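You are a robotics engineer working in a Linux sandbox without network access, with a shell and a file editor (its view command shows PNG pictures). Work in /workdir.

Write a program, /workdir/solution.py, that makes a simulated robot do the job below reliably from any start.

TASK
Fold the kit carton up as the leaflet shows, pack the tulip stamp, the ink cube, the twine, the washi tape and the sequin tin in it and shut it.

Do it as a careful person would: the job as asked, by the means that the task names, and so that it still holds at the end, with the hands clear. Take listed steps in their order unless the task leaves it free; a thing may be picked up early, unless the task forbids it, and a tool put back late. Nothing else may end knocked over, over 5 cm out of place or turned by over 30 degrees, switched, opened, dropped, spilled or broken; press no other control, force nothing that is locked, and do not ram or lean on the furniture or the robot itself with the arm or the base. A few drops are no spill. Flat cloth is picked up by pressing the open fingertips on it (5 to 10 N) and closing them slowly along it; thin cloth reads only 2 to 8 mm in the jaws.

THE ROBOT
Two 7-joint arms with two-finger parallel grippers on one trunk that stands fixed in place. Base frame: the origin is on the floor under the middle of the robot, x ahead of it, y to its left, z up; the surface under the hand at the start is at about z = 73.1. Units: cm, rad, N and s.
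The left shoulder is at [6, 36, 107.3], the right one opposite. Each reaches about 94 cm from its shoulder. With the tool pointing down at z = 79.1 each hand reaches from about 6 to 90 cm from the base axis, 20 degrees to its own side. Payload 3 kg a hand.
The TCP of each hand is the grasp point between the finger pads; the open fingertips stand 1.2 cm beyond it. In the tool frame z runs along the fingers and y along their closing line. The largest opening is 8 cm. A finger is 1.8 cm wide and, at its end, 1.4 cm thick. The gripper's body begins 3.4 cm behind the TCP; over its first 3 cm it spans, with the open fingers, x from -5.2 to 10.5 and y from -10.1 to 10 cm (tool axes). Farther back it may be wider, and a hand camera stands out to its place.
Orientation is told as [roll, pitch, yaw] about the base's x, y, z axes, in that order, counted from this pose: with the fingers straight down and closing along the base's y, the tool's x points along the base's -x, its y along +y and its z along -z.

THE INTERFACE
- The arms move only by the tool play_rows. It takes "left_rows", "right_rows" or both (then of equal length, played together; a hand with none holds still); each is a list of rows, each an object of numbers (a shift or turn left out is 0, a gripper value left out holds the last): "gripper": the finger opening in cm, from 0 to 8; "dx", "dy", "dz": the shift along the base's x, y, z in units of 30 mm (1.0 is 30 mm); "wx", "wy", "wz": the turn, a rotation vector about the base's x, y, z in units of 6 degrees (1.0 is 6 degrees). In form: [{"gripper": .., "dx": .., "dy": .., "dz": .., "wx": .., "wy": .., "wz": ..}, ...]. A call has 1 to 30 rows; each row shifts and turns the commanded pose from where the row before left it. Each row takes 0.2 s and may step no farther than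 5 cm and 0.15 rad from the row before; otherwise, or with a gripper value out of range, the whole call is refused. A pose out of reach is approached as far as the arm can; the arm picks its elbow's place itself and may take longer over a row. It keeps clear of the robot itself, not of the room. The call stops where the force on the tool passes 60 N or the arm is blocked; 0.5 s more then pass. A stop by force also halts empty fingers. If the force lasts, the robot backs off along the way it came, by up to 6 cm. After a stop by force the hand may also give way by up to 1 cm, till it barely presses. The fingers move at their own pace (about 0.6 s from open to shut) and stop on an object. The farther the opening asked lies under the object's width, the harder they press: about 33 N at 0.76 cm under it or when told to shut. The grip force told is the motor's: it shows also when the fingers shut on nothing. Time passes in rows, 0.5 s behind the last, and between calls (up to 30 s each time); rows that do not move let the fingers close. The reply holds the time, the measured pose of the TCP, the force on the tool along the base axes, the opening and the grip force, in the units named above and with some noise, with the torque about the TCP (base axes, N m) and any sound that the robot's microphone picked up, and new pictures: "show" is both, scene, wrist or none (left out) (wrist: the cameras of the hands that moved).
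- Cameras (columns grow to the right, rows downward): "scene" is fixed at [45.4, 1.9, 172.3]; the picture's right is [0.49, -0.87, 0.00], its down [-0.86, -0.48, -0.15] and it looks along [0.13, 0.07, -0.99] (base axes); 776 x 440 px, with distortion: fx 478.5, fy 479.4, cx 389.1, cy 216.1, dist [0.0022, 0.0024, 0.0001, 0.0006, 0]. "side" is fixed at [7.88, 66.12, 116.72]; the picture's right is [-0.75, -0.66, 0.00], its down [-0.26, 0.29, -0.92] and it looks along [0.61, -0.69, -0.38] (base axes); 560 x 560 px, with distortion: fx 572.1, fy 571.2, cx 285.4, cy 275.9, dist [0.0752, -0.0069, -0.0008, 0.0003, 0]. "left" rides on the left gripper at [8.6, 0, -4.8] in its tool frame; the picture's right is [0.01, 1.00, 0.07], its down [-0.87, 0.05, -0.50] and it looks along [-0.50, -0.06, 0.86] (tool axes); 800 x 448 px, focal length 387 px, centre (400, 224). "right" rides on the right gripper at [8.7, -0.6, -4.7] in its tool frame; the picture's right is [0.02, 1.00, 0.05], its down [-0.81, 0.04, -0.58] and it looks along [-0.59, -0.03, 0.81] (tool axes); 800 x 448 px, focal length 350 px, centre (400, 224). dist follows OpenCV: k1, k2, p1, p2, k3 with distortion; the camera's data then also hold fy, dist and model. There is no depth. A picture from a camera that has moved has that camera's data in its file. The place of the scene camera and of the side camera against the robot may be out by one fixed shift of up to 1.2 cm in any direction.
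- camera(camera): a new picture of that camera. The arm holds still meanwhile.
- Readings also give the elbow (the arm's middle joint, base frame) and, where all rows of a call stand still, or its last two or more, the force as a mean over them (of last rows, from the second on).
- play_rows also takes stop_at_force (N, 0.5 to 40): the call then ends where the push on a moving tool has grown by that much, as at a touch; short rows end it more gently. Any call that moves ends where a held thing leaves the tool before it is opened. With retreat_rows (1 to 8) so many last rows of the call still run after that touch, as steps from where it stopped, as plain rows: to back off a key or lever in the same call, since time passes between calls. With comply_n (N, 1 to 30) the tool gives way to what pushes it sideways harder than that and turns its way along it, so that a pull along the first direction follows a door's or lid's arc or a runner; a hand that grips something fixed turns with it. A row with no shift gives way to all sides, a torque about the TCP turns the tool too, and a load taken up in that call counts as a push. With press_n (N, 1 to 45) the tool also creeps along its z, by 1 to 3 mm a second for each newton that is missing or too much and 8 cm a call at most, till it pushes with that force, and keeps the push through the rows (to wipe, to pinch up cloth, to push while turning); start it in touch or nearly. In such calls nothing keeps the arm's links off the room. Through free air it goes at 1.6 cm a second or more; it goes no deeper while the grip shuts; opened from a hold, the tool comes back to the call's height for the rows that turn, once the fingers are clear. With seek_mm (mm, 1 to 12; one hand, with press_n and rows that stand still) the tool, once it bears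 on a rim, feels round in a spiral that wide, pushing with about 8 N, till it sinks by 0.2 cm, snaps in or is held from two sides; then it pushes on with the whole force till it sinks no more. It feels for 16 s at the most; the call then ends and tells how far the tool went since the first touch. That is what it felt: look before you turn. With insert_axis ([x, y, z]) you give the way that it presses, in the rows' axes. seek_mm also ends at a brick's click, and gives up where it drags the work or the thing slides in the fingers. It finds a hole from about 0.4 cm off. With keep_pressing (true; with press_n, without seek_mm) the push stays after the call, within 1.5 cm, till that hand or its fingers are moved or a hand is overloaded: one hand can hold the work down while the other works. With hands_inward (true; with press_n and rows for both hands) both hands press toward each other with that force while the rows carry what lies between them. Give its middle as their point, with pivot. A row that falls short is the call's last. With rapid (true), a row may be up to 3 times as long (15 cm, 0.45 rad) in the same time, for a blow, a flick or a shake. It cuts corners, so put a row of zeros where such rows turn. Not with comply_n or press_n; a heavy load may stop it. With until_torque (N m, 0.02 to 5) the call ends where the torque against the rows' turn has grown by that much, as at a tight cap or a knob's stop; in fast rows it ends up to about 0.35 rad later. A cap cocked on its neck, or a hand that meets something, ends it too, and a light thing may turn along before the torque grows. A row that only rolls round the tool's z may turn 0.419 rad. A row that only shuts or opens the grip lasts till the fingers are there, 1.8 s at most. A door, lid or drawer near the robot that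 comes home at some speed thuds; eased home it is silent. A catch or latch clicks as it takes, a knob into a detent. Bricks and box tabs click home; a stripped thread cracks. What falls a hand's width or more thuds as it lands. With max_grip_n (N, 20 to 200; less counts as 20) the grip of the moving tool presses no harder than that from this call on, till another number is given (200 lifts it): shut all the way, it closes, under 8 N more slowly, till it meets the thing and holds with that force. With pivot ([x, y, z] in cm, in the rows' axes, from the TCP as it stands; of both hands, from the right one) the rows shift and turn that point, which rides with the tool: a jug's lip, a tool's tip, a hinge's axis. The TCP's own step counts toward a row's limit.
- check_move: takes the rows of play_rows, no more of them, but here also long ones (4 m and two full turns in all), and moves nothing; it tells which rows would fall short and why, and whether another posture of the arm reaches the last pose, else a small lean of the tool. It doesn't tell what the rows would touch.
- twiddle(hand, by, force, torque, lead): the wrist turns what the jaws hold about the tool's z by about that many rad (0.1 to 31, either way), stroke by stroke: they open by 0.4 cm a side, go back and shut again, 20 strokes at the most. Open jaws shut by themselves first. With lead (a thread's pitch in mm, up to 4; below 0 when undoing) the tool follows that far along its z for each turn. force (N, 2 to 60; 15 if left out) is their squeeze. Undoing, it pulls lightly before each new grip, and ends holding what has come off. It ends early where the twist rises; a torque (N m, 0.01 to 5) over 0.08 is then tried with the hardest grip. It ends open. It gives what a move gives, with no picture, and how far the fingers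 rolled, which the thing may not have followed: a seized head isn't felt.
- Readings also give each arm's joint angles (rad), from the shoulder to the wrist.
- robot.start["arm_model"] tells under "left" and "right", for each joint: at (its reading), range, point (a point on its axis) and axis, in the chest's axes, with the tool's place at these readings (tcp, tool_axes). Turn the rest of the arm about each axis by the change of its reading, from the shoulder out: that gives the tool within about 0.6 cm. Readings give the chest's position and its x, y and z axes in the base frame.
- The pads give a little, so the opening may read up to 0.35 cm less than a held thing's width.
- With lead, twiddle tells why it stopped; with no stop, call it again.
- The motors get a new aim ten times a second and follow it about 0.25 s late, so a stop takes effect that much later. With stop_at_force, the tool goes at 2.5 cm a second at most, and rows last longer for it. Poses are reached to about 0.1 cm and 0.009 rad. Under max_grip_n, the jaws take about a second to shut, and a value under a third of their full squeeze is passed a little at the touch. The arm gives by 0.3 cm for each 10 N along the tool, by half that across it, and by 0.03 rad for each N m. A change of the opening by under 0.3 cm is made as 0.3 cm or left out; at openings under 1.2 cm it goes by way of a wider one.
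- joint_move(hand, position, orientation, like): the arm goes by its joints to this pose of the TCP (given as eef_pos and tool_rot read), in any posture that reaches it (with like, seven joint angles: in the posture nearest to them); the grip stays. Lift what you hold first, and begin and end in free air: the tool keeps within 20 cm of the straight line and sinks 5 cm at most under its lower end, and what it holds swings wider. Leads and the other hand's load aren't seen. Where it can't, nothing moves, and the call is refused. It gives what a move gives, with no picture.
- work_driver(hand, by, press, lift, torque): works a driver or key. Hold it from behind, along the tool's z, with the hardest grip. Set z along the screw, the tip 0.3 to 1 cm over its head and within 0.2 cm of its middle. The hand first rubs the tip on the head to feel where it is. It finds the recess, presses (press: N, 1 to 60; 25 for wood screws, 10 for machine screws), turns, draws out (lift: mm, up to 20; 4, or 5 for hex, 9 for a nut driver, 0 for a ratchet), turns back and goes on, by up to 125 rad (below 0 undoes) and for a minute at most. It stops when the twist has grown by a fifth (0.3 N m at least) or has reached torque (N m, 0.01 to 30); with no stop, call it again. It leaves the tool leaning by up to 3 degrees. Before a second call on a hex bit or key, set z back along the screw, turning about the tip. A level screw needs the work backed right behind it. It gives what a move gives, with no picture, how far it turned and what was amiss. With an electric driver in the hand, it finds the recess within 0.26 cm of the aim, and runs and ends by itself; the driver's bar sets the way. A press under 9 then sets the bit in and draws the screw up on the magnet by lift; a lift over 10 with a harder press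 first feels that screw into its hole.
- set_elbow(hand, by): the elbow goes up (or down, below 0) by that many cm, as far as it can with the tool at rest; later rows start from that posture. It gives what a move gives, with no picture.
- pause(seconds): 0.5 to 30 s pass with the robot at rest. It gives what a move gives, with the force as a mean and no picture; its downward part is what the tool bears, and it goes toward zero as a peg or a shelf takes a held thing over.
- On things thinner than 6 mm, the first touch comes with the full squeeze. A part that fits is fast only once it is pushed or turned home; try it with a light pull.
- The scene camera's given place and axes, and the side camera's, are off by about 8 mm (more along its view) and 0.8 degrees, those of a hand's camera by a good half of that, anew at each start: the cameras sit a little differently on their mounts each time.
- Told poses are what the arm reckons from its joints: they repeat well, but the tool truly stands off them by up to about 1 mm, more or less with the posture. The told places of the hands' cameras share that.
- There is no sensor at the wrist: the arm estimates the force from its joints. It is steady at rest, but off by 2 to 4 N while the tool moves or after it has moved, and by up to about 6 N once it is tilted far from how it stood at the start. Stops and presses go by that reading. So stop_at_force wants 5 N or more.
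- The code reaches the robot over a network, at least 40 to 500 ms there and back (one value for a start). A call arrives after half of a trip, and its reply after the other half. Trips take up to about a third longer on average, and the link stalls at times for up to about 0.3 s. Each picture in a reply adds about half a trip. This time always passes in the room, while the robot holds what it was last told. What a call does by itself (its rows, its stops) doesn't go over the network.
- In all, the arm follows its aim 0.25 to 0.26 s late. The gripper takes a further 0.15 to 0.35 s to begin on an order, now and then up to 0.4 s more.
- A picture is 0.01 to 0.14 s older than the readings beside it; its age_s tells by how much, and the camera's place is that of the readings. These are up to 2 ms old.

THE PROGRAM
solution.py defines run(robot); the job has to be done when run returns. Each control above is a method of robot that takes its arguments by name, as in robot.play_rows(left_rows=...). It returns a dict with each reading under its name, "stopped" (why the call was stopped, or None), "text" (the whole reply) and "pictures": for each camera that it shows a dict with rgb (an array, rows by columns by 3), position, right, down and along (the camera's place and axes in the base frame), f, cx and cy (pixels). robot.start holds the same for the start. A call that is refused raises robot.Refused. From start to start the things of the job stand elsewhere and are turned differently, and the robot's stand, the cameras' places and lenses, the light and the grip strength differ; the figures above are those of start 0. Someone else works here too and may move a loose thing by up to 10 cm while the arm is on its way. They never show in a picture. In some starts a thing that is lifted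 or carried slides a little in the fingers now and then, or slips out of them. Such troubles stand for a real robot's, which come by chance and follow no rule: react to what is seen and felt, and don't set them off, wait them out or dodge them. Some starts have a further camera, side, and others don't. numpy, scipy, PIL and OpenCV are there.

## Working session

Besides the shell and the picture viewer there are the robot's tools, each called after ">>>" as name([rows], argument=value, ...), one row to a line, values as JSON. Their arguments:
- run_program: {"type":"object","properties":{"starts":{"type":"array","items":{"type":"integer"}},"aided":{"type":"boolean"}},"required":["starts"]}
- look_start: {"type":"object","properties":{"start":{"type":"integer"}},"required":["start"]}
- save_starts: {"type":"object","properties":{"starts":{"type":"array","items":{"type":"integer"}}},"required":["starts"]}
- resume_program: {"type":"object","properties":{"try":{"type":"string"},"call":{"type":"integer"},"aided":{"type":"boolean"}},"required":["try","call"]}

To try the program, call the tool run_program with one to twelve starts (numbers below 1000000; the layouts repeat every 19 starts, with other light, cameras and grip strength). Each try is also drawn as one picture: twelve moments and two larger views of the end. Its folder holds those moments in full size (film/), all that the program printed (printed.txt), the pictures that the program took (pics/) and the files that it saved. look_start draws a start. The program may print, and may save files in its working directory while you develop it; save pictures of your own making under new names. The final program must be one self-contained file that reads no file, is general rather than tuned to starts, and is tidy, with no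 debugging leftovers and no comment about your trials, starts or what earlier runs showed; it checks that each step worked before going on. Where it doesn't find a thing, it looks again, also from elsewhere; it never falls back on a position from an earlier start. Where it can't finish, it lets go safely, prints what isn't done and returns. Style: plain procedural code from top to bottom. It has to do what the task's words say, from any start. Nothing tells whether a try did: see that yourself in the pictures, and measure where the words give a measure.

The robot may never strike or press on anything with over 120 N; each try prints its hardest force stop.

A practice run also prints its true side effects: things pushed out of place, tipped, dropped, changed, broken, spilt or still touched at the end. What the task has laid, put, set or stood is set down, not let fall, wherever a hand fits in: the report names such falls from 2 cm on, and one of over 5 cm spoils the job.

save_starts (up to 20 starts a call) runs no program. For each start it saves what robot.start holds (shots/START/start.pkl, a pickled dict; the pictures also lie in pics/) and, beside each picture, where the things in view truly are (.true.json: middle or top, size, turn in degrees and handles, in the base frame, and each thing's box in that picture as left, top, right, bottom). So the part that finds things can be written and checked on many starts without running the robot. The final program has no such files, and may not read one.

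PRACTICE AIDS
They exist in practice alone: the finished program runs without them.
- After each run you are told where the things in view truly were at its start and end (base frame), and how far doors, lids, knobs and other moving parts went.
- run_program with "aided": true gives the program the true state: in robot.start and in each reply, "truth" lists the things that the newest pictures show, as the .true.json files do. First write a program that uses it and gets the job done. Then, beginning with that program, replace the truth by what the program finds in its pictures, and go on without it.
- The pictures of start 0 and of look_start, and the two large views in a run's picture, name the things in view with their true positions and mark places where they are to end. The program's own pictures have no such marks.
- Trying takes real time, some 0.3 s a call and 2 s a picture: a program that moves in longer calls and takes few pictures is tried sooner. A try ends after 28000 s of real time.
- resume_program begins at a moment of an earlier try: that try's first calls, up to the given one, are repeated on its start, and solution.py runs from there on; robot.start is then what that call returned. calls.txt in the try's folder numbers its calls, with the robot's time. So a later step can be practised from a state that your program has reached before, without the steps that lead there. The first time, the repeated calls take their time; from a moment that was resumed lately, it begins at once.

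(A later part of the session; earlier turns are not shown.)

View /workdir/v/o.png

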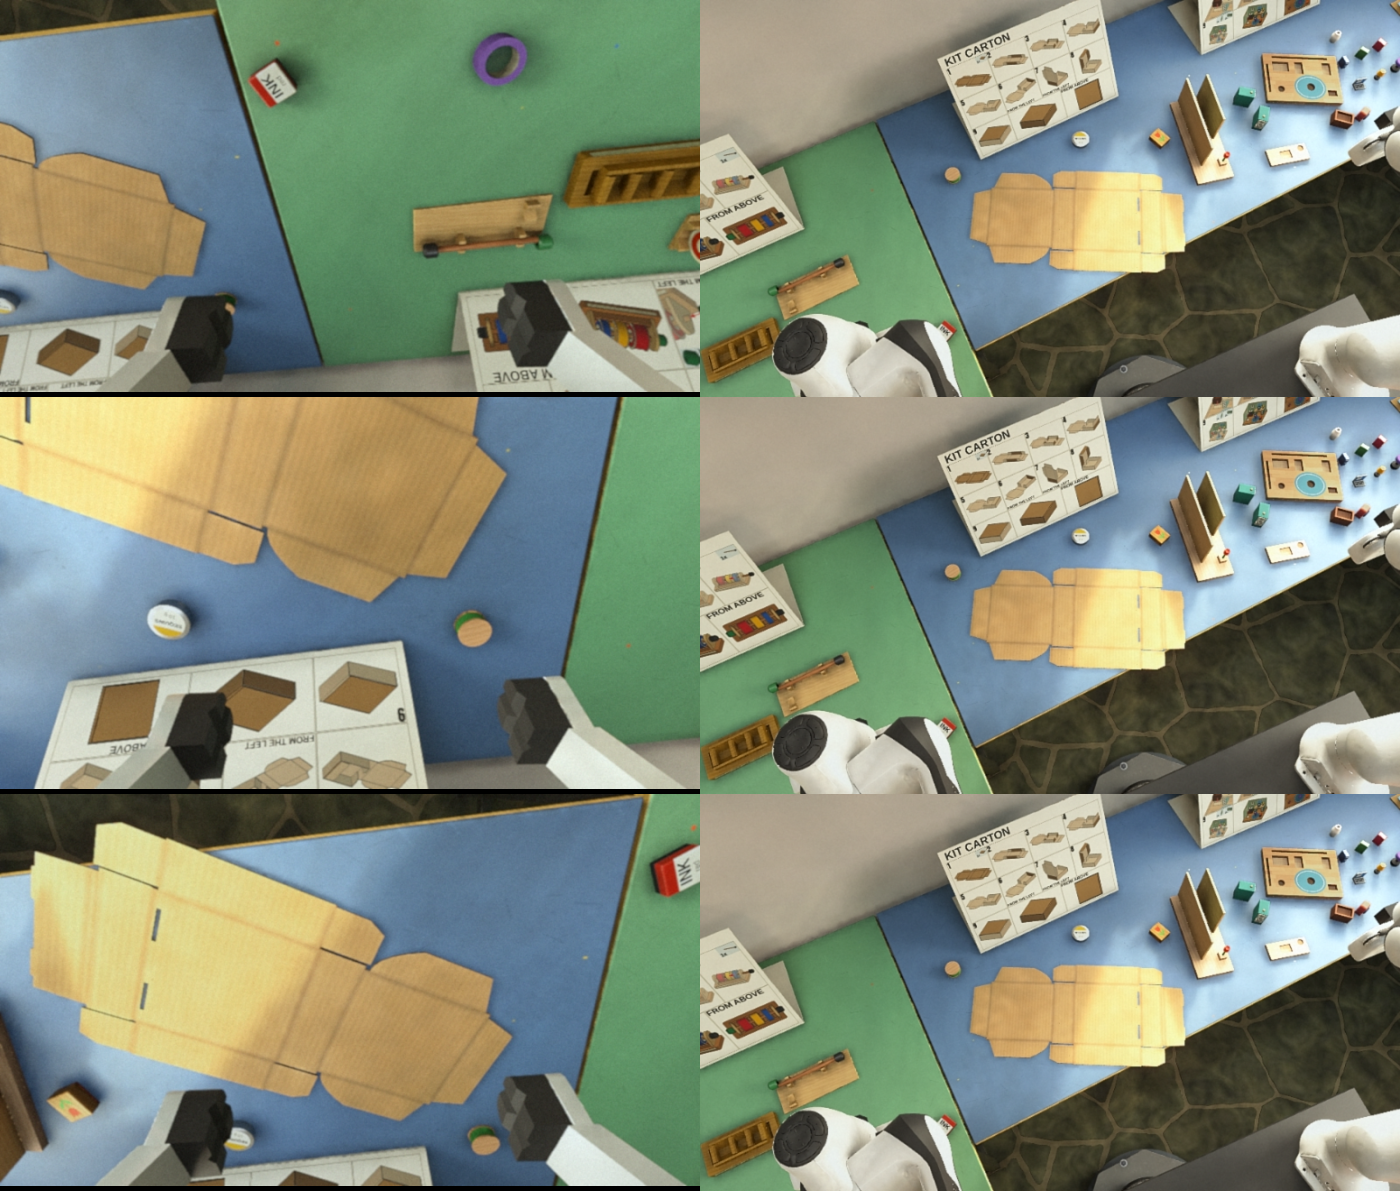

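```bash
cd /workdir && wc -l dev/p[1-6].py && cat dev/p1.py
```

```text
  283 dev/p1.py
  106 dev/p2.py
  278 dev/p3.py
  269 dev/p4.py
  423 dev/p5.py
   62 dev/p6.py
 1421 total
"""Fold the kit carton, pack the five craft things in it and shut it.

Lengths are in cm and angles in degrees. Unless said otherwise, places are in the carton's frame:
the origin is on the table under the middle of the carton's floor, y points to the lid and z up.
"""
import re
from types import SimpleNamespace

import cv2
import numpy as np
from scipy.spatial import cKDTree
from scipy.spatial.transform import Rotation

X, Y, Z = np.eye(3)
HANDS = {'left': 1, 'right': -1}    # and the side of the robot that each is on
ENDS = {-1: 'near', 1: 'far'}       # the carton's sides along its x, as the robot sees them
DOWN = np.diag([-1., 1., -1.])      # the tool's axes with the fingers straight down
TIP = 1.18                          # from the TCP to the end of the fingers
CARD = .3                           # thickness of the card
WALL, LID, FLAP = 5.1, 16.28, 4.19  # lengths of the panels
FINE, COARSE = .15, .5              # pitches of the views from above
CARRY = 8.6                         # height of the TCP at which a thing clears the carton's walls
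THING_HEIGHT = 1.95
THINGS = {'washi tape': ((4.4,), 1), 'ink cube': ((3.55, 3.55), 90), 'tulip stamp': ((3.6, 4.4), 180),
          'twine': ((3.8,), 1), 'sequin tin': ((4.5,), 1)}      # usual size of the top, and its symmetry
SLOTS = {'ink cube': (.2, .35), 'tulip stamp': (-4.4, .35), 'twine': (4.6, .35),
         'washi tape': (0, -4.45), 'sequin tin': (0, 5.25)}     # a cross, clear of the lid's wings and flap

job = SimpleNamespace()             # the robot, its last reply and all that has been found out


class Trouble(Exception):
    """A step did not work."""


# ---------------------------------------------------------------- geometry

def vec(*numbers):
    return np.array(numbers, float)


def cos_sin(angle):
    return np.cos(np.radians(angle)), np.sin(np.radians(angle))


def rot(turn):
    """The matrix of a rotation vector."""
    return cv2.Rodrigues(np.radians(turn))[0]


def wrap(angle, period=360):
    return (angle + period / 2) % period - period / 2


def grid(low, high, pitch):
    """Points of a plane, rows along x and columns along y."""
    return np.stack(np.meshgrid(*map(np.arange, low, high, (pitch, pitch)), indexing='ij'), -1)


def disc(radius):
    return cv2.getStructuringElement(cv2.MORPH_ELLIPSE, (2 * round(radius) + 1,) * 2)


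def die_cut():
    """The flat blank: for each panel its parent, a point of its crease, the way it points and its outline."""
    def whole(half):
        return half + [(-x, y) for x, y in half[::-1]]
    panels = {
        'floor': (None, (0, 0), Y, whole([(8.17, -8.68), (8.17, 8.68)])),
        'front': ('floor', (0, -8.68), -Y, whole([(8.34, -8.68), (8.34, -13.78)])),
        'top': ('front', (0, -13.78), -Y, whole([(7.9, -13.78), (7.9, -14.44)])),
        'inner': ('top', (0, -14.44), -Y, whole([(7.9, -14.44), (7.6, -19.3)])),
        'back': ('floor', (0, 8.68), Y, whole([(8.17, 8.68), (8.17, 13.78)])),
        'lid': ('back', (0, 13.78), Y, whole([(7.75, 13.78), (7.75, 30.06)])),
        'flap': ('lid', (0, 30.06), Y, whole([(7.1, 30.06), (5.95, 34.25)]))}
    side = [(8.17, -8.32), (13.27, -8.32), (13.27, 8.32), (8.17, 8.32)]
    ear = [(8.49, 8.32), (13.1, 8.32), (13.1, 12.3), (12.1, 14.2), (8.49, 14.2)]
    wing = [(7.75, 14.25), (9.2, 14.9), (10.3, 16), (11.2, 17.4), (11.9, 19.2), (11.9, 27.7), (7.75, 29.3)]
    tab = [(2.85, -19.3), (2.85, -19.6), (6.15, -19.6), (6.15, -19.3)]
    for name, s in (('near', -1), ('far', 1)):
        panels[name + ' side'] = ('floor', (s * 8.17, 0), s * X, vec(*side) * (s, 1))
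        panels[name + ' front ear'] = (name + ' side', (0, -8.32), -Y, vec(*ear) * (s, -1))
        panels[name + ' back ear'] = (name + ' side', (0, 8.32), Y, vec(*ear) * (s, 1))
        panels[name + ' wing'] = ('lid', (s * 7.72, 0), s * X, vec(*wing) * (s, 1))
        panels[name + ' tab'] = ('inner', (0, -19.3), -Y, vec(*tab) * (s, 1))
    return panels


def rim(outline):
    """Points along an outline: on the card's lower face, on its upper face, and a little farther along."""
    corners = vec(*outline)
    here, ahead = [], []
    for a, b in zip(corners, np.roll(corners, -1, 0)):
        points = np.linspace(a, b, int(np.linalg.norm(b - a) / .5) + 2)[:-1]
        here.append(points)
        ahead.append(points + .1 * (b - a) / np.linalg.norm(b - a))
    return np.stack([np.insert(np.vstack(p), 2, z, 1) for p, z in ((here, 0), (here, CARD), (ahead, 0))])


PLAN = grid((10, -75), (110, 75), COARSE)      # the cells of all maps, in the base frame
PANELS = die_cut()
RIMS = {name: rim(panel[3]) for name, panel in PANELS.items()}
CUTS = np.cumsum([points.shape[1] for points in RIMS.values()])[:-1]


def frame(state=None):
    """Origin and axes of the carton's frame in the base frame."""
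    state = state or job.state
    return vec(state['x'], state['y'], state['z']), rot(state['yaw'] * Z)


def carton_rims(state):
    """The rims of all panels in the base frame, folded to the angles in state."""
    placed = {None: frame(state)}
    for name, (parent, crease, way, _) in PANELS.items():
        origin, axes = placed[parent]
        if state[name]:
            crease, fold = vec(*crease, CARD / 2), rot(state[name] * vec(way[1], -way[0], 0))
            origin, axes = origin + axes @ (crease - fold @ crease), axes @ fold
        placed[name] = origin, axes
    return np.concatenate([placed[name][0] + RIMS[name] @ placed[name][1].T for name in PANELS], 1)


def fill_panels(shape, pixels):
    mask = np.zeros(shape[:2], np.uint8)
    for panel in np.split(pixels[:2], CUTS, 1):
        hull = cv2.convexHull(np.round(np.clip(panel, -9999, 9999) * 8).astype(np.int32).reshape(-1, 2))
        cv2.fillConvexPoly(mask, hull, 1, shift=3)
    return mask


def cells(points):
    """Column and row on the maps of points of the base frame."""
    return (points[..., :2] - PLAN[0, 0])[..., ::-1] / COARSE


def footprint(state):
    return fill_panels(PLAN.shape, cells(carton_rims(state)))


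# ---------------------------------------------------------------- seeing the carton

def camera_pose(picture, state):
    """Place and axes of a picture's camera, with the error of its mount taken out."""
    error = vec(*[state[picture['name'], i] for i in range(6)])
    axes = np.column_stack([picture['right'], picture['down'], picture['along']])
    return picture['position'] + axes @ error[:3], axes @ rot(error[3:])


def project(picture, points, state=None):
    """Pixels of points of the base frame."""
    place, axes = camera_pose(picture, state or job.state)
    seen = (points - place) @ axes
    flat = seen[..., :2] / np.maximum(seen[..., 2:], 1)
    if 'dist' in picture:
        k1, k2, p1, p2, k3 = picture['dist']
        r2 = np.minimum((flat ** 2).sum(-1, keepdims=True), 2)
        flat = flat * (1 + r2 * (k1 + r2 * (k2 + r2 * k3)) + 2 * flat @ vec([p2], [p1])) + r2 * vec(p2, p1)
    return flat * (picture['f'], picture.get('fy', picture['f'])) + (picture['cx'] - .5, picture['cy'] - .5)


def sample(image, pixels, outside=0):
    """An image's values at a list or a grid of pixels."""
    grid = np.clip(pixels, -9, 9999).astype(np.float32).reshape(-1, pixels.shape[-2], 2)
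    values = cv2.remap(image, grid, None, cv2.INTER_LINEAR, borderValue=(outside,) * 4)
    return values.reshape(pixels.shape[:-1] + image.shape[2:])


def from_above(picture, points, height):
    """The picture's colours at these points, so high over the table; 0 where it doesn't show them."""
    rgb = picture['rgb']
    if picture['name'] in HANDS:
        rgb = rgb[:int(.72 * len(rgb))]     # the fingers fill the rest
    pixels = project(picture, np.insert(points, 2, job.state['z'] + height, -1))
    shown = ((pixels > 1) & (pixels < vec(*rgb.shape[1::-1]) - 2)).all(-1, keepdims=True)
    return sample(rgb.astype(np.float32), pixels) * shown


def warmth(rgb):
    """High on the card, low on the table, and in between on the robot."""
    rgb = cv2.GaussianBlur(rgb.astype(np.float32), (0, 0), 1)
    return (rgb[..., 0] - rgb[..., 2]) / (rgb.sum(-1) + 30)


def silhouette(picture, state):
    return fill_panels(picture['rgb'].shape, project(picture, carton_rims(state), state))


def mark_card(picture):
    """Add to a picture where it shows card (1) or table (-1), and the edges between them with their normals."""
    tone = warmth(picture['rgb'])
    mask = silhouette(picture, job.state)
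    around = cv2.dilate(mask, np.ones((61, 61), np.uint8)) > mask
    card = np.percentile(tone[mask > 0] if mask.any() else tone, 60)
    table = np.percentile(tone[around] if around.any() else tone, 25)
    tone = (tone - table) / np.clip(card - table, .12, .35) - .5
    inside = (tone > 0).astype(np.uint8)
    rows, columns = np.nonzero(inside - cv2.erode(inside, None))
    slope = np.column_stack([g[rows, columns] for g in np.gradient(tone)[::-1]])
    steep = np.linalg.norm(slope, axis=1, keepdims=True) + 1e-6
    normals = -slope / steep
    pixels = np.column_stack([columns, rows]) + normals * tone[rows, columns, None] / steep
    sharp = np.flatnonzero(steep[:, 0] > .08)[:30000]
    pixels, normals = np.vstack([pixels[sharp], (0, 0)]), np.vstack([normals[sharp], (0, 0)])
    real = (sample(tone, pixels + 3 * normals) < -.2) & (sample(tone, pixels - 3 * normals) > .15)
    real[-1] = True
    picture['card'] = (tone > .2).astype(int) - (tone < -.3)
    picture['edges'] = cKDTree(np.hstack([pixels, 30 * normals])[real])


def agreement(pictures, state):
    """How many more pixels of card than of table the pictures show where state has the carton."""
    return sum((picture['card'] * silhouette(picture, state)).sum() for picture in pictures)


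def match(picture, state, reach):
    """Pair the outline that state predicts with the edges seen within reach (cm) of it."""
    rims = carton_rims(state)
    pixels = project(picture, rims, state)
    mask = fill_panels(picture['rgb'].shape, pixels)
    along = pixels[2] - pixels[0]
    normals = along[:, ::-1] * (1, -1) / (np.linalg.norm(along, axis=1, keepdims=True) + 1e-9)
    index = np.tile(np.arange(len(normals)), 2)
    normals = np.vstack([normals, -normals])
    face = (((pixels[1] - pixels[0])[index] * normals).sum(1) > 0).astype(int)
    at = pixels[face, index]
    bare = (sample(mask, at + 2.5 * normals, 1) == 0) & (sample(mask, at + 6 * normals, 1) == 0)
    face, index, at, normals = face[bare], index[bare], at[bare], normals[bare]
    size = np.linalg.norm(rims[0, index] - picture['position'], axis=1) / picture['f']
    gap, nearest = picture['edges'].query(np.hstack([at, 30 * normals]))
    found = picture['edges'].data[nearest]
    agree = (found[:, 2:] * normals).sum(1) > 25
    miss = np.linalg.norm(found[:, :2] - at, axis=1) / (reach / size + 1.5)
    across = ((found[:, :2] - at) * normals).sum(1) / (reach / size + 1)
    weight = agree * (miss < 2.5) * np.clip(1 - across ** 2, 0, 1)
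    return face, index, found[:, :2], normals, weight


def fit(pictures, state, spread, reaches=(2, 2, 1, 1, .5, .5, .25, .15, .15)):
    """Move the entries of state named in spread (their uncertainty) until the outline fits the pictures.

    Gives the new state, and how many cm of the outline were seen where they belong.
    """
    for picture in pictures:
        if 'edges' not in picture:
            mark_card(picture)

    def moved(shift):
        return {**state, **{key: state[key] + s * spread[key] for key, s in zip(spread, shift)}}

    def errors(shift):
        trial = moved(shift)
        rims = carton_rims(trial)
        return np.concatenate([4 * shift] + [
            weight * ((project(picture, rims[face, index], trial) - found) * normals).sum(1)
            for picture, (face, index, found, normals, weight) in zip(pictures, pairs)])

    shift = np.zeros(len(spread))
    for reach in reaches:
        pairs = [match(picture, moved(shift), reach) for picture in pictures]
        now = errors(shift)
        slopes = np.column_stack([(errors(shift + step) - now) / .01 for step in .01 * np.eye(len(shift))])
        shift -= np.linalg.lstsq(slopes, now, rcond=None)[0]
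    seen = np.zeros(len(carton_rims(state)[0]))
    for _, index, _, _, weight in pairs:
        np.maximum.at(seen, index, weight)
    return moved(shift), seen.sum() / 2


def search(picture, yaws, radius=999):
    """The carton's likeliest pose in a picture, within a radius of where it was."""
    beyond = np.linalg.norm(PLAN - frame()[0][:2], axis=-1) > radius
    card = np.clip(warmth(from_above(picture, PLAN, 0)) / .1, -1, 1)
    row, column = np.array(card.shape) // 2
    best = -np.inf, None
    for yaw in yaws:
        shape = footprint({**job.state, 'x': PLAN[row, column, 0], 'y': PLAN[row, column, 1], 'yaw': yaw})
        score = cv2.filter2D(card, -1, 3. * shape - 2 * cv2.dilate(shape, disc(6)), borderType=cv2.BORDER_CONSTANT)
        score[beyond] = -np.inf
        if score.max() > best[0]:
            x, y = PLAN.reshape(-1, 2)[score.argmax()]
            best = score.max(), {**job.state, 'x': x, 'y': y, 'yaw': yaw}
    return best[1]
```

```bash
cd /workdir && cat dev/p2.py dev/p3.py
```

```text
# ---------------------------------------------------------------- seeing the table and the things

def bare_table(picture, around):
    """The cells where a picture shows the smooth surface that most of the cells in around belong to."""
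    colours = from_above(picture, PLAN, 0)
    shown = colours[..., 1] > 0
    around = around & shown
    if around.sum() < 600:
        return around & False
    tones = cv2.medianBlur(np.log(colours + 15).astype(np.float32), 3)
    tint = np.dstack([np.diff(tones), tones[..., 1]])
    bluer = around & (tint[..., 1] >= np.median(tint[around, 1]))
    off = abs(tint - np.median(tint[bluer], 0))
    smooth = cv2.morphologyEx(tones, cv2.MORPH_GRADIENT, disc(1)).max(-1) < .17
    _, patches = cv2.connectedComponents(cv2.erode(np.uint8(smooth & shown & (off < (.25, .2, 1)).all(-1)), disc(1)))
    sure = np.bincount(patches[around & (off < (.08, .06, .3)).all(-1) & (patches > 0)], minlength=patches.max() + 1)
    return cv2.dilate(np.uint8(sure[patches] > 60), disc(2)) > 0


def map_table(pictures):
    """Find the table's front left corner, the bare places on and beside it, and the room to anything large."""
    carton = cv2.dilate(footprint(job.state), disc(2)) > 0
    around = cv2.dilate(footprint(job.state), disc(12 / COARSE)) > carton
    bare = np.any([bare_table(picture, around) for picture in pictures], 0)
    if bare.sum() < 500:
        raise Trouble('the table was not seen')
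    fits = []
    for yaw in np.arange(-25, 25, .5):
        inward = PLAN[bare] @ rot(yaw * Z)[:2, :2] * (1, -1)
        corner = np.percentile(inward, .2, axis=0)
        fits.append(((inward < corner + 1.5).sum(), yaw, tuple(corner)))
    _, yaw, corner = max(fits)
    axes = rot(yaw * Z)[:2, :2] * (1, -1)
    inward = PLAN @ axes - corner
    beside = (abs(inward - (15, -13)) < (13, 10)).all(-1) & ~carton
    bare |= np.any([bare_table(picture, beside) for picture in pictures], 0) & (inward[..., 1] < -1)
    job.bare = (bare | carton & (inward[..., 1] > 0)) & (inward[..., 0] > 0)
    covered = np.uint8(~bare & ~carton & (inward[..., 0] > 0))
    large = cv2.dilate(cv2.erode(covered, disc(3.5 / COARSE)), disc(5.5 / COARSE)) & covered
    job.room = (cv2.distanceTransform(1 - large, cv2.DIST_L2, 5) - cv2.distanceTransform(large, cv2.DIST_L2, 5)) * COARSE
    job.table = SimpleNamespace(corner=axes @ corner, axes=axes, yaw=yaw)


def edge_field(image, faint):
    """Strength and doubled direction of the edges in an image; steps well over faint all count alike."""
    down, right = np.gradient(cv2.GaussianBlur(image, (0, 0), .7).reshape(*image.shape[:2], -1), axis=(0, 1))
    field = np.dstack([(right ** 2 - down ** 2).sum(-1), (2 * right * down).sum(-1)])
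    return field / (np.linalg.norm(field, axis=-1, keepdims=True) + faint ** 2)


def top_face(size, yaw):
    """The edge field of a disc (one length) or of a rectangle (two lengths), summing to one."""
    points = grid((-3.3, -3.3), (3.4, 3.4), FINE) @ rot(yaw * Z)[:2, :2]
    beyond = np.linalg.norm(points, axis=-1) - size / 2 if len(size) == 1 else (abs(points) - size / 2).max(-1)
    field = edge_field(np.clip(.5 - beyond / FINE, 0, 1), 9)
    return (field / np.linalg.norm(field, axis=-1).sum()).astype(np.float32)


def expectation(name, points):
    """How far a thing's shape alone counts at these points: near where it last was, it may lie face down."""
    if name not in job.things:
        return 0
    away = {key: np.linalg.norm(points - thing.at, axis=-1) / thing.doubt for key, thing in job.things.items()}
    free = np.all([away[key] > 1 for key, thing in job.things.items() if key != name and thing.doubt < 3], 0)
    return (.88 - .3 * away[name] ** 2) * (away[name] < 1) * free


def spot_things(picture, low, high):
    """The things that a picture shows between two corners: each by the outline of its top and by its colours."""
    points = grid(low, high, FINE)
    colours = from_above(picture, points, THING_HEIGHT)
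    tones = np.log(colours + 15)
    red, green, blue = np.moveaxis(tones, -1, 0)
    field = edge_field(tones, .05)

    def mean(values, radius):
        patch = disc(radius / FINE)
        return cv2.filter2D(values.astype(np.float32), -1, patch / patch.sum())

    scarlet = (red - green > .55) & (red - blue > .5)
    leafy = (green - red > .08) & (green - blue > .25)
    purple = (np.minimum(red, blue) - green > .1) & (red + blue - 2 * green > .55) & (red - blue < .4)
    lettered = mean(np.linalg.norm(edge_field(tones, .1), axis=-1), 1.1)
    pale = np.clip((mean(green, 1.4) - cv2.erode(mean(green, .2), disc(2.7 / FINE))) / .3, 0, 1)
    cues = {'washi tape': mean(purple, 2.2) / .25,
            'ink cube': np.minimum(mean(scarlet, 2) / .08, mean(abs(red - blue) < .4, 1.4) / .4),
            'tulip stamp': np.minimum(mean(scarlet, 1.6) / .04, 4 * mean(red - blue > .3, 1.5) - 2),
            'twine': np.minimum(mean(leafy, 3) / .02 + .8, pale) * (lettered < .1),
            'sequin tin': pale * (lettered >= .1) * (mean(scarlet, 2) < .02)}
    allowed = (sample(job.room, cells(points)) > 0) & (mean(colours[..., 1] == 0, 2) < .01)
    found = {}
    for name, (size, symmetry) in THINGS.items():
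        likely = np.clip(cues[name], expectation(name, points), 1) * allowed
        for scale in (.9, .95, 1, 1.05, 1.1):
            for yaw in np.arange(0, symmetry, 7.5):
                face = top_face(vec(*size) * scale, yaw)
                score = likely * sum(cv2.filter2D(field[..., i], -1, face[..., i]) for i in (0, 1))
                best = np.unravel_index(score.argmax(), score.shape)
                if score[best] > (found[name].score if name in found else .45):
                    found[name] = SimpleNamespace(at=points[best], yaw=yaw, size=vec(*size) * scale,
                                                  score=score[best], doubt=2)
        if name in found and found[name].score > .7:
            allowed &= np.linalg.norm(points - found[name].at, axis=-1) > 2.5
    return found


# ---------------------------------------------------------------- moving and looking

def tool(yaw, pitch=0, roll=0):
    """Axes of a hand. Yaw turns the side opposite its camera away from x, and pitch leans the hand to that side."""
    return rot(yaw * Z) @ rot(pitch * Y) @ rot(roll * X) @ DOWN


def heading(hand, axes):
    """The yaw of a hand, counted within the range of its wrist."""
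    return wrap(np.degrees(np.arctan2(-axes[0, 1], axes[1, 1])) + 60 * HANDS[hand]) - 60 * HANDS[hand]


def wrist_twist(hand, at, yaw):
    """How far the wrist is turned outward when the hand has this yaw at this point of the base frame."""
    ahead, aside = at[:2] - job.shoulders[hand][:2]
    return HANDS[hand] * (yaw - np.degrees(np.arctan2(aside, ahead)))


def local(place, axes, opening):
    """A waypoint of the base frame in the carton's frame."""
    origin, turn = frame()
    return (place - origin) @ turn, turn.T @ axes, opening


def measured(hand):
    axes = Rotation.from_euler('xyz', job.reply[hand + '_tool_rot']).as_matrix() @ DOWN
    return vec(*job.reply[hand + '_eef_pos']), axes


def turn_between(old, new):
    return Rotation.from_matrix(new @ old.T).as_rotvec(degrees=True)


def note(reply):
    job.reply = reply
    job.clicks += ' '.join(re.findall('heard:.*', reply['text'])).count('click')


def dwell(seconds=9):
    """Keep still, so that a crease sets."""
    note(job.robot.pause(seconds=seconds))


def move(ways, step=3, turn=7, hold=1, **options):
    """Lead each hand through its waypoints (place, axes, opening), both in step."""
    origin, axes = frame()
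    paths = {hand: [job.aim[hand]] for hand in HANDS}
    for i in range(max(map(len, ways.values()))):
        legs = {}
        for hand, path in paths.items():
            goal = ways[hand][i] if i < len(ways.get(hand, ())) else local(*path[-1])
            legs[hand] = origin + axes @ goal[0] - path[-1][0], turn_between(path[-1][1], axes @ goal[1]), goal[2]
        count = 1 + int(max(max(np.linalg.norm(s) / step, np.linalg.norm(t) / turn) for s, t, _ in legs.values()))
        for hand, (shift, twist, opening) in legs.items():
            place, held, _ = paths[hand][-1]
            paths[hand] += [(place + f * shift, rot(f * twist) @ held, opening) for f in np.linspace(0, 1, count + 1)[1:]]
    paths = {hand: path[1:] + path[-1:] * hold for hand, path in paths.items()}
    hands, stops = list(ways), 0
    while paths['left']:
        rows = {}
        for hand in hands:
            path = [job.aim[hand]] + paths[hand][:30]
            rows[hand + '_rows'] = [dict(zip(('dx', 'dy', 'dz', 'wx', 'wy', 'wz', 'gripper'), map(float, (
                *(b[0] - a[0]) / 3, *turn_between(a[1], b[1]) / 6, np.clip(b[2], 0, 8))))) for a, b in zip(path, path[1:])]
            job.aim[hand] = path[-1]
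        note(job.robot.play_rows(**rows, **options))
        done, why = 30, job.reply['stopped']
        if why:
            job.aim = {hand: (*measured(hand), job.aim[hand][2]) for hand in HANDS}
            hands, stops, row = HANDS, stops + 1, re.search(r'row (\d+)', why)
            if 'stop_at_force' in options and 'left the tool' not in why:
                return
            if 'left the tool' not in why or job.held or stops > 5:
                raise Trouble(why)
            done = int(row[1]) - 1 if row else 0    # card that slides out of the jaws is no reason to stop
        paths = {hand: path[done:] for hand, path in paths.items()}
    if job.held and job.reply[job.held.origin[0] + '_finger_gap'] < 1.4:
        raise Trouble(f'the {job.held.name} slipped out of the fingers')
    for hand in ways:
        if np.linalg.norm(measured(hand)[0] - job.aim[hand][0]) > 2.5:
            job.aim[hand] = (*measured(hand), job.aim[hand][2])
            raise Trouble(f'the {hand} arm fell short')


def go(hand, *way, **options):
    move({hand: way}, **options)


def nudge(hand, shift=0, opening=None, **options):
    place, axes, last = local(*job.aim[hand])
    go(hand, (place + shift, axes, last if opening is None else opening), **options)


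def overreach(hand, places, axes):
    """By how much the arm is too short for its TCP to be at these places of the base frame."""
    to_flange = places - 21 * axes[:, 2] - job.shoulders[hand]
    along = to_flange @ axes[:, 2]
    return np.hypot(along, np.sqrt((to_flange ** 2).sum(-1) - along ** 2) - 8.8) - 71.3


def in_reach(hand, place, axes, opening):
    """A waypoint in free air (base frame), drawn toward the shoulder as far as the arm needs."""
    outward = (place - job.shoulders[hand]) * (1, 1, 0)
    return local(place - max(0, overreach(hand, place, axes) - .3) * outward / np.linalg.norm(outward), axes, opening)


def lift(hand, height=13):
    """Ease a hand off what it touches and raise it to this height."""
    place, axes, opening = job.aim[hand]
    way = job.state['z'] + height - place[2]
    if way > 2:
        go(hand, *[in_reach(hand, place + rise * Z, axes, opening) for rise in (.5, 1, 1.5, 2, way)])
    if np.linalg.norm(measured(hand)[0] - job.aim[hand][0]) > .4:
        job.aim[hand] = (*measured(hand), opening)


def bulges(places, axes):
    """Where the body and the camera of a hand stick out, seen from above, with its TCP at each of these places."""
    points = vec([0, 0, 0], [-5.2, 0, -5], [-3, 10, -5], [3, 10, -5], [-3, -10, -5], [3, -10, -5], [10.5, 0, -6],
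                 [0, 5, -5], [0, -5, -5], [5, 0, -12], [-5, 0, -12])
    return places[:, None, :2] + (points @ axes.T)[:, :2]


def room_for(places, axes):
    """How far a hand stays from anything large with its TCP at these places of the base frame."""
    return sample(job.room, cells(bulges(places, axes)), 99).min(1)


def travel(hand, place, axes, opening, height=22):
    """Go up, across and down to a pose of the base frame, over whatever stands in the way."""
    start, old, _ = job.aim[hand]
    yaws = heading(hand, old), heading(hand, axes)
    tilt = turn_between(rot((yaws[1] - yaws[0]) * Z) @ old, axes)
    way = [(start + f * (place - start), rot(f * tilt) @ rot(f * (yaws[1] - yaws[0]) * Z) @ old)
           for f in np.linspace(0, 1, 9)]
    if min(room_for(at[None], held)[0] for at, held in way) < 1.5:
        height = max(height, 16)
    lift(hand, height)
    way = [(vec(*at[:2], max(at[2], job.state['z'] + height)), held) for at, held in way] + [(place, axes)]
    go(hand, *[in_reach(hand, at, held, opening) for at, held in way], step=4, hold=2)


def come(hand, place, axes, opening):
    """Travel to a pose of the carton's frame."""
    origin, turn = frame()
    travel(hand, origin + turn @ place, turn @ axes, opening)


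def park(**swings):
    """Take hands out of the way and out of the scene camera's view, with their elbows swung so far out (rad)."""
    for hand, swing in (swings or dict.fromkeys(HANDS, 0)).items():
        place = vec(40, 52 * HANDS[hand], 106)
        posture = vec(-.19, -.54, -.23, 2.62, -.14, 1.05, -.32) + swing * vec(-.8, 0, .75, 0, .45, 0, -.35)
        if np.linalg.norm(job.aim[hand][0] - place) > 3:
            travel(hand, place, tool(0), 8)
        if abs(posture - job.reply[hand + '_joint angles'])[::2].max() > .12:
            note(job.robot.joint_move(hand=hand, position=place.tolist(), orientation=[0, 0, 0], like=posture.tolist()))
            job.aim[hand] = (*measured(hand), 8)


def snap(camera):
    return {**job.robot.camera(camera=camera)['pictures'][camera], 'name': camera}


def view(hand, point, axes, distance):
    """A picture from a hand's camera, aimed at a point of the table (base frame)."""
    place, along = job.mounts[hand]
    travel(hand, vec(*point[:2], job.state['z']) - axes @ (place + distance * along), axes, 8)
    return snap(hand)


def look(hand, *panels):
    """Bring the carton's pose and angles up to date; these panels may stand at any angle. Gives the pictures."""
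    pictures = [snap(hand), snap('scene')]
    loose = [name for name in PANELS if name in panels or job.state[name] and name not in job.locked]
    spread = {'x': 1, 'y': 1, 'yaw': 3, **dict.fromkeys(loose, 6)}
    state, seen = fit(pictures, job.state, spread)
    elsewhere = fit(pictures, search(pictures[1], job.state['yaw'] + np.arange(-40, 41, 8), 14), spread)
    if elsewhere[1] > 1.2 * seen + 5 and agreement(pictures, elsewhere[0]) > agreement(pictures, state):
        state, seen = elsewhere
    for name in panels:
        trials = [{**state, name: angle} for angle in range(-50 * ('ear' in name.split()), 101, 5)]
        scores = [agreement(pictures, trial) - 3 * abs(trial[name] - state[name]) for trial in trials]
        state, seen = max((state, seen), fit(pictures, trials[np.argmax(scores)], spread), key=lambda found: found[1])
    if seen < 15:
        raise Trouble('the carton was not seen')
    job.state = state
    debug_look(seen, pictures)  #D
    return pictures


# ---------------------------------------------------------------- finding everything

def middle(state):
    """The middle of the flat blank in the base frame."""
    origin, axes = frame(state)
    return origin + axes @ (7.3 * Y)


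def find_things(pictures, names):
    """The best sighting of each of these things in the pictures."""
    sightings = [spot_things(picture, (32, -55), (98, 66)) for picture in pictures]
    things = {name: thing for name, thing in job.things.items() if name not in names}
    for _, name, i in sorted([(-found[name].score, name, i) for i, found in enumerate(sightings) for name in found]):
        apart = all(np.linalg.norm(sightings[i][name].at - other.at) > 2.5 for other in things.values())
        if name in names and name not in things and apart:
            things[name] = sightings[i][name]
    return things


def look_for(names):
    """Search the table for these things, from other places each time that one is missing."""
    pictures = []
    for ahead, aside in ((78, 16), (58, 12), (80, 30)):
        for hand, side in HANDS.items():
            park()
            pictures.append(view(hand, (ahead, aside * side), tool(0, 10), 42))
        park()
        things = find_things(pictures + [snap('scene')], names)
        if all(name in things and things[name].score > .65 for name in names):
            break
    job.things.update(things)
    if len(things) < len(THINGS):
        raise Trouble('not found: ' + ', '.join(THINGS.keys() - things.keys()))


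def keep_track():
    """Look at the carton from above, and search for the things that are no longer seen where they were."""
    park()
    picture, lost = look('left')[1], []
    for name, thing in job.things.items():
        found = spot_things(picture, thing.at - 5, thing.at + 5).get(name)
        if not found or np.linalg.norm(found.at - thing.at) > 1.5:
            lost.append(name)
    if lost:
        debug_found(str(lost), 'left', DOWN, {})  #D
        look_for(lost)


def survey():
    """Find the blank, the errors of the cameras' mounts, the table, the things and the table's height."""
    pictures = [snap('scene')]
    pose = {'x': 2, 'y': 2, 'yaw': 4}
    job.state = search(pictures[0], range(0, 360, 4))
    reverse = search(pictures[0], job.state['yaw'] + np.arange(168, 193, 4))
    job.state = max(fit(pictures, job.state, pose), fit(pictures, reverse, pose), key=lambda found: found[1])[0]
    for hand, side in HANDS.items():
        point = middle(job.state) + 8 * side * Y
        pictures += [view(hand, point - 6 * X, tool(0, 25), 42), view(hand, point + 8 * X, tool(0, 5), 40),
                     view(hand, point, tool(-70 * side, 10), 30), view(hand, point, tool(0, 10), 22)]
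        park()
    mounts = {(camera, i): .8 if camera == 'scene' else .4 for camera in ('scene', *HANDS) for i in range(6)}
    rough, reaches = job.state, (3, 2, 2, 1, 1, .5, .5, .25, .15, .15)
    job.state, seen = fit(pictures, rough, {**pose, **mounts, 'z': 1.5}, reaches)
    if seen < 70:
        raise Trouble('the blank was not found')
    map_table(pictures)
    look_for(THINGS)
    for thing in job.things.values():
        job.bare |= np.linalg.norm(PLAN - thing.at, axis=-1) < 4
    origin, axes = frame()
    spot = max((origin + y * axes[:, 1] for y in (0, 5, 10)),
               key=lambda at: min([9] + [np.linalg.norm(at[:2] - thing.at) for thing in job.things.values()]))
    travel('left', spot + 14 * Z, tool(0), 0)
    place, axes, _ = local(spot, tool(0), 0)
    look('left')
    go('left', (place + 14 * Z, axes, 0), (place + 3.2 * Z, axes, 0), hold=2)
    go('left', (place, axes, 0), step=.15, stop_at_force=8)
    height, touched = measured('left')[0][2] - TIP - CARD - .06, job.reply['stopped']
    lift('left')
    if not touched or abs(height - job.state['z']) > 1:
        raise Trouble('the table was not felt where it was seen')
    state = fit(pictures, {**rough, 'z': height}, {**pose, **mounts}, reaches)[0]
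    job.state = {**state, **{key: job.state[key] for key in pose}}
    look('left')
    job.pictures = pictures  #D
```

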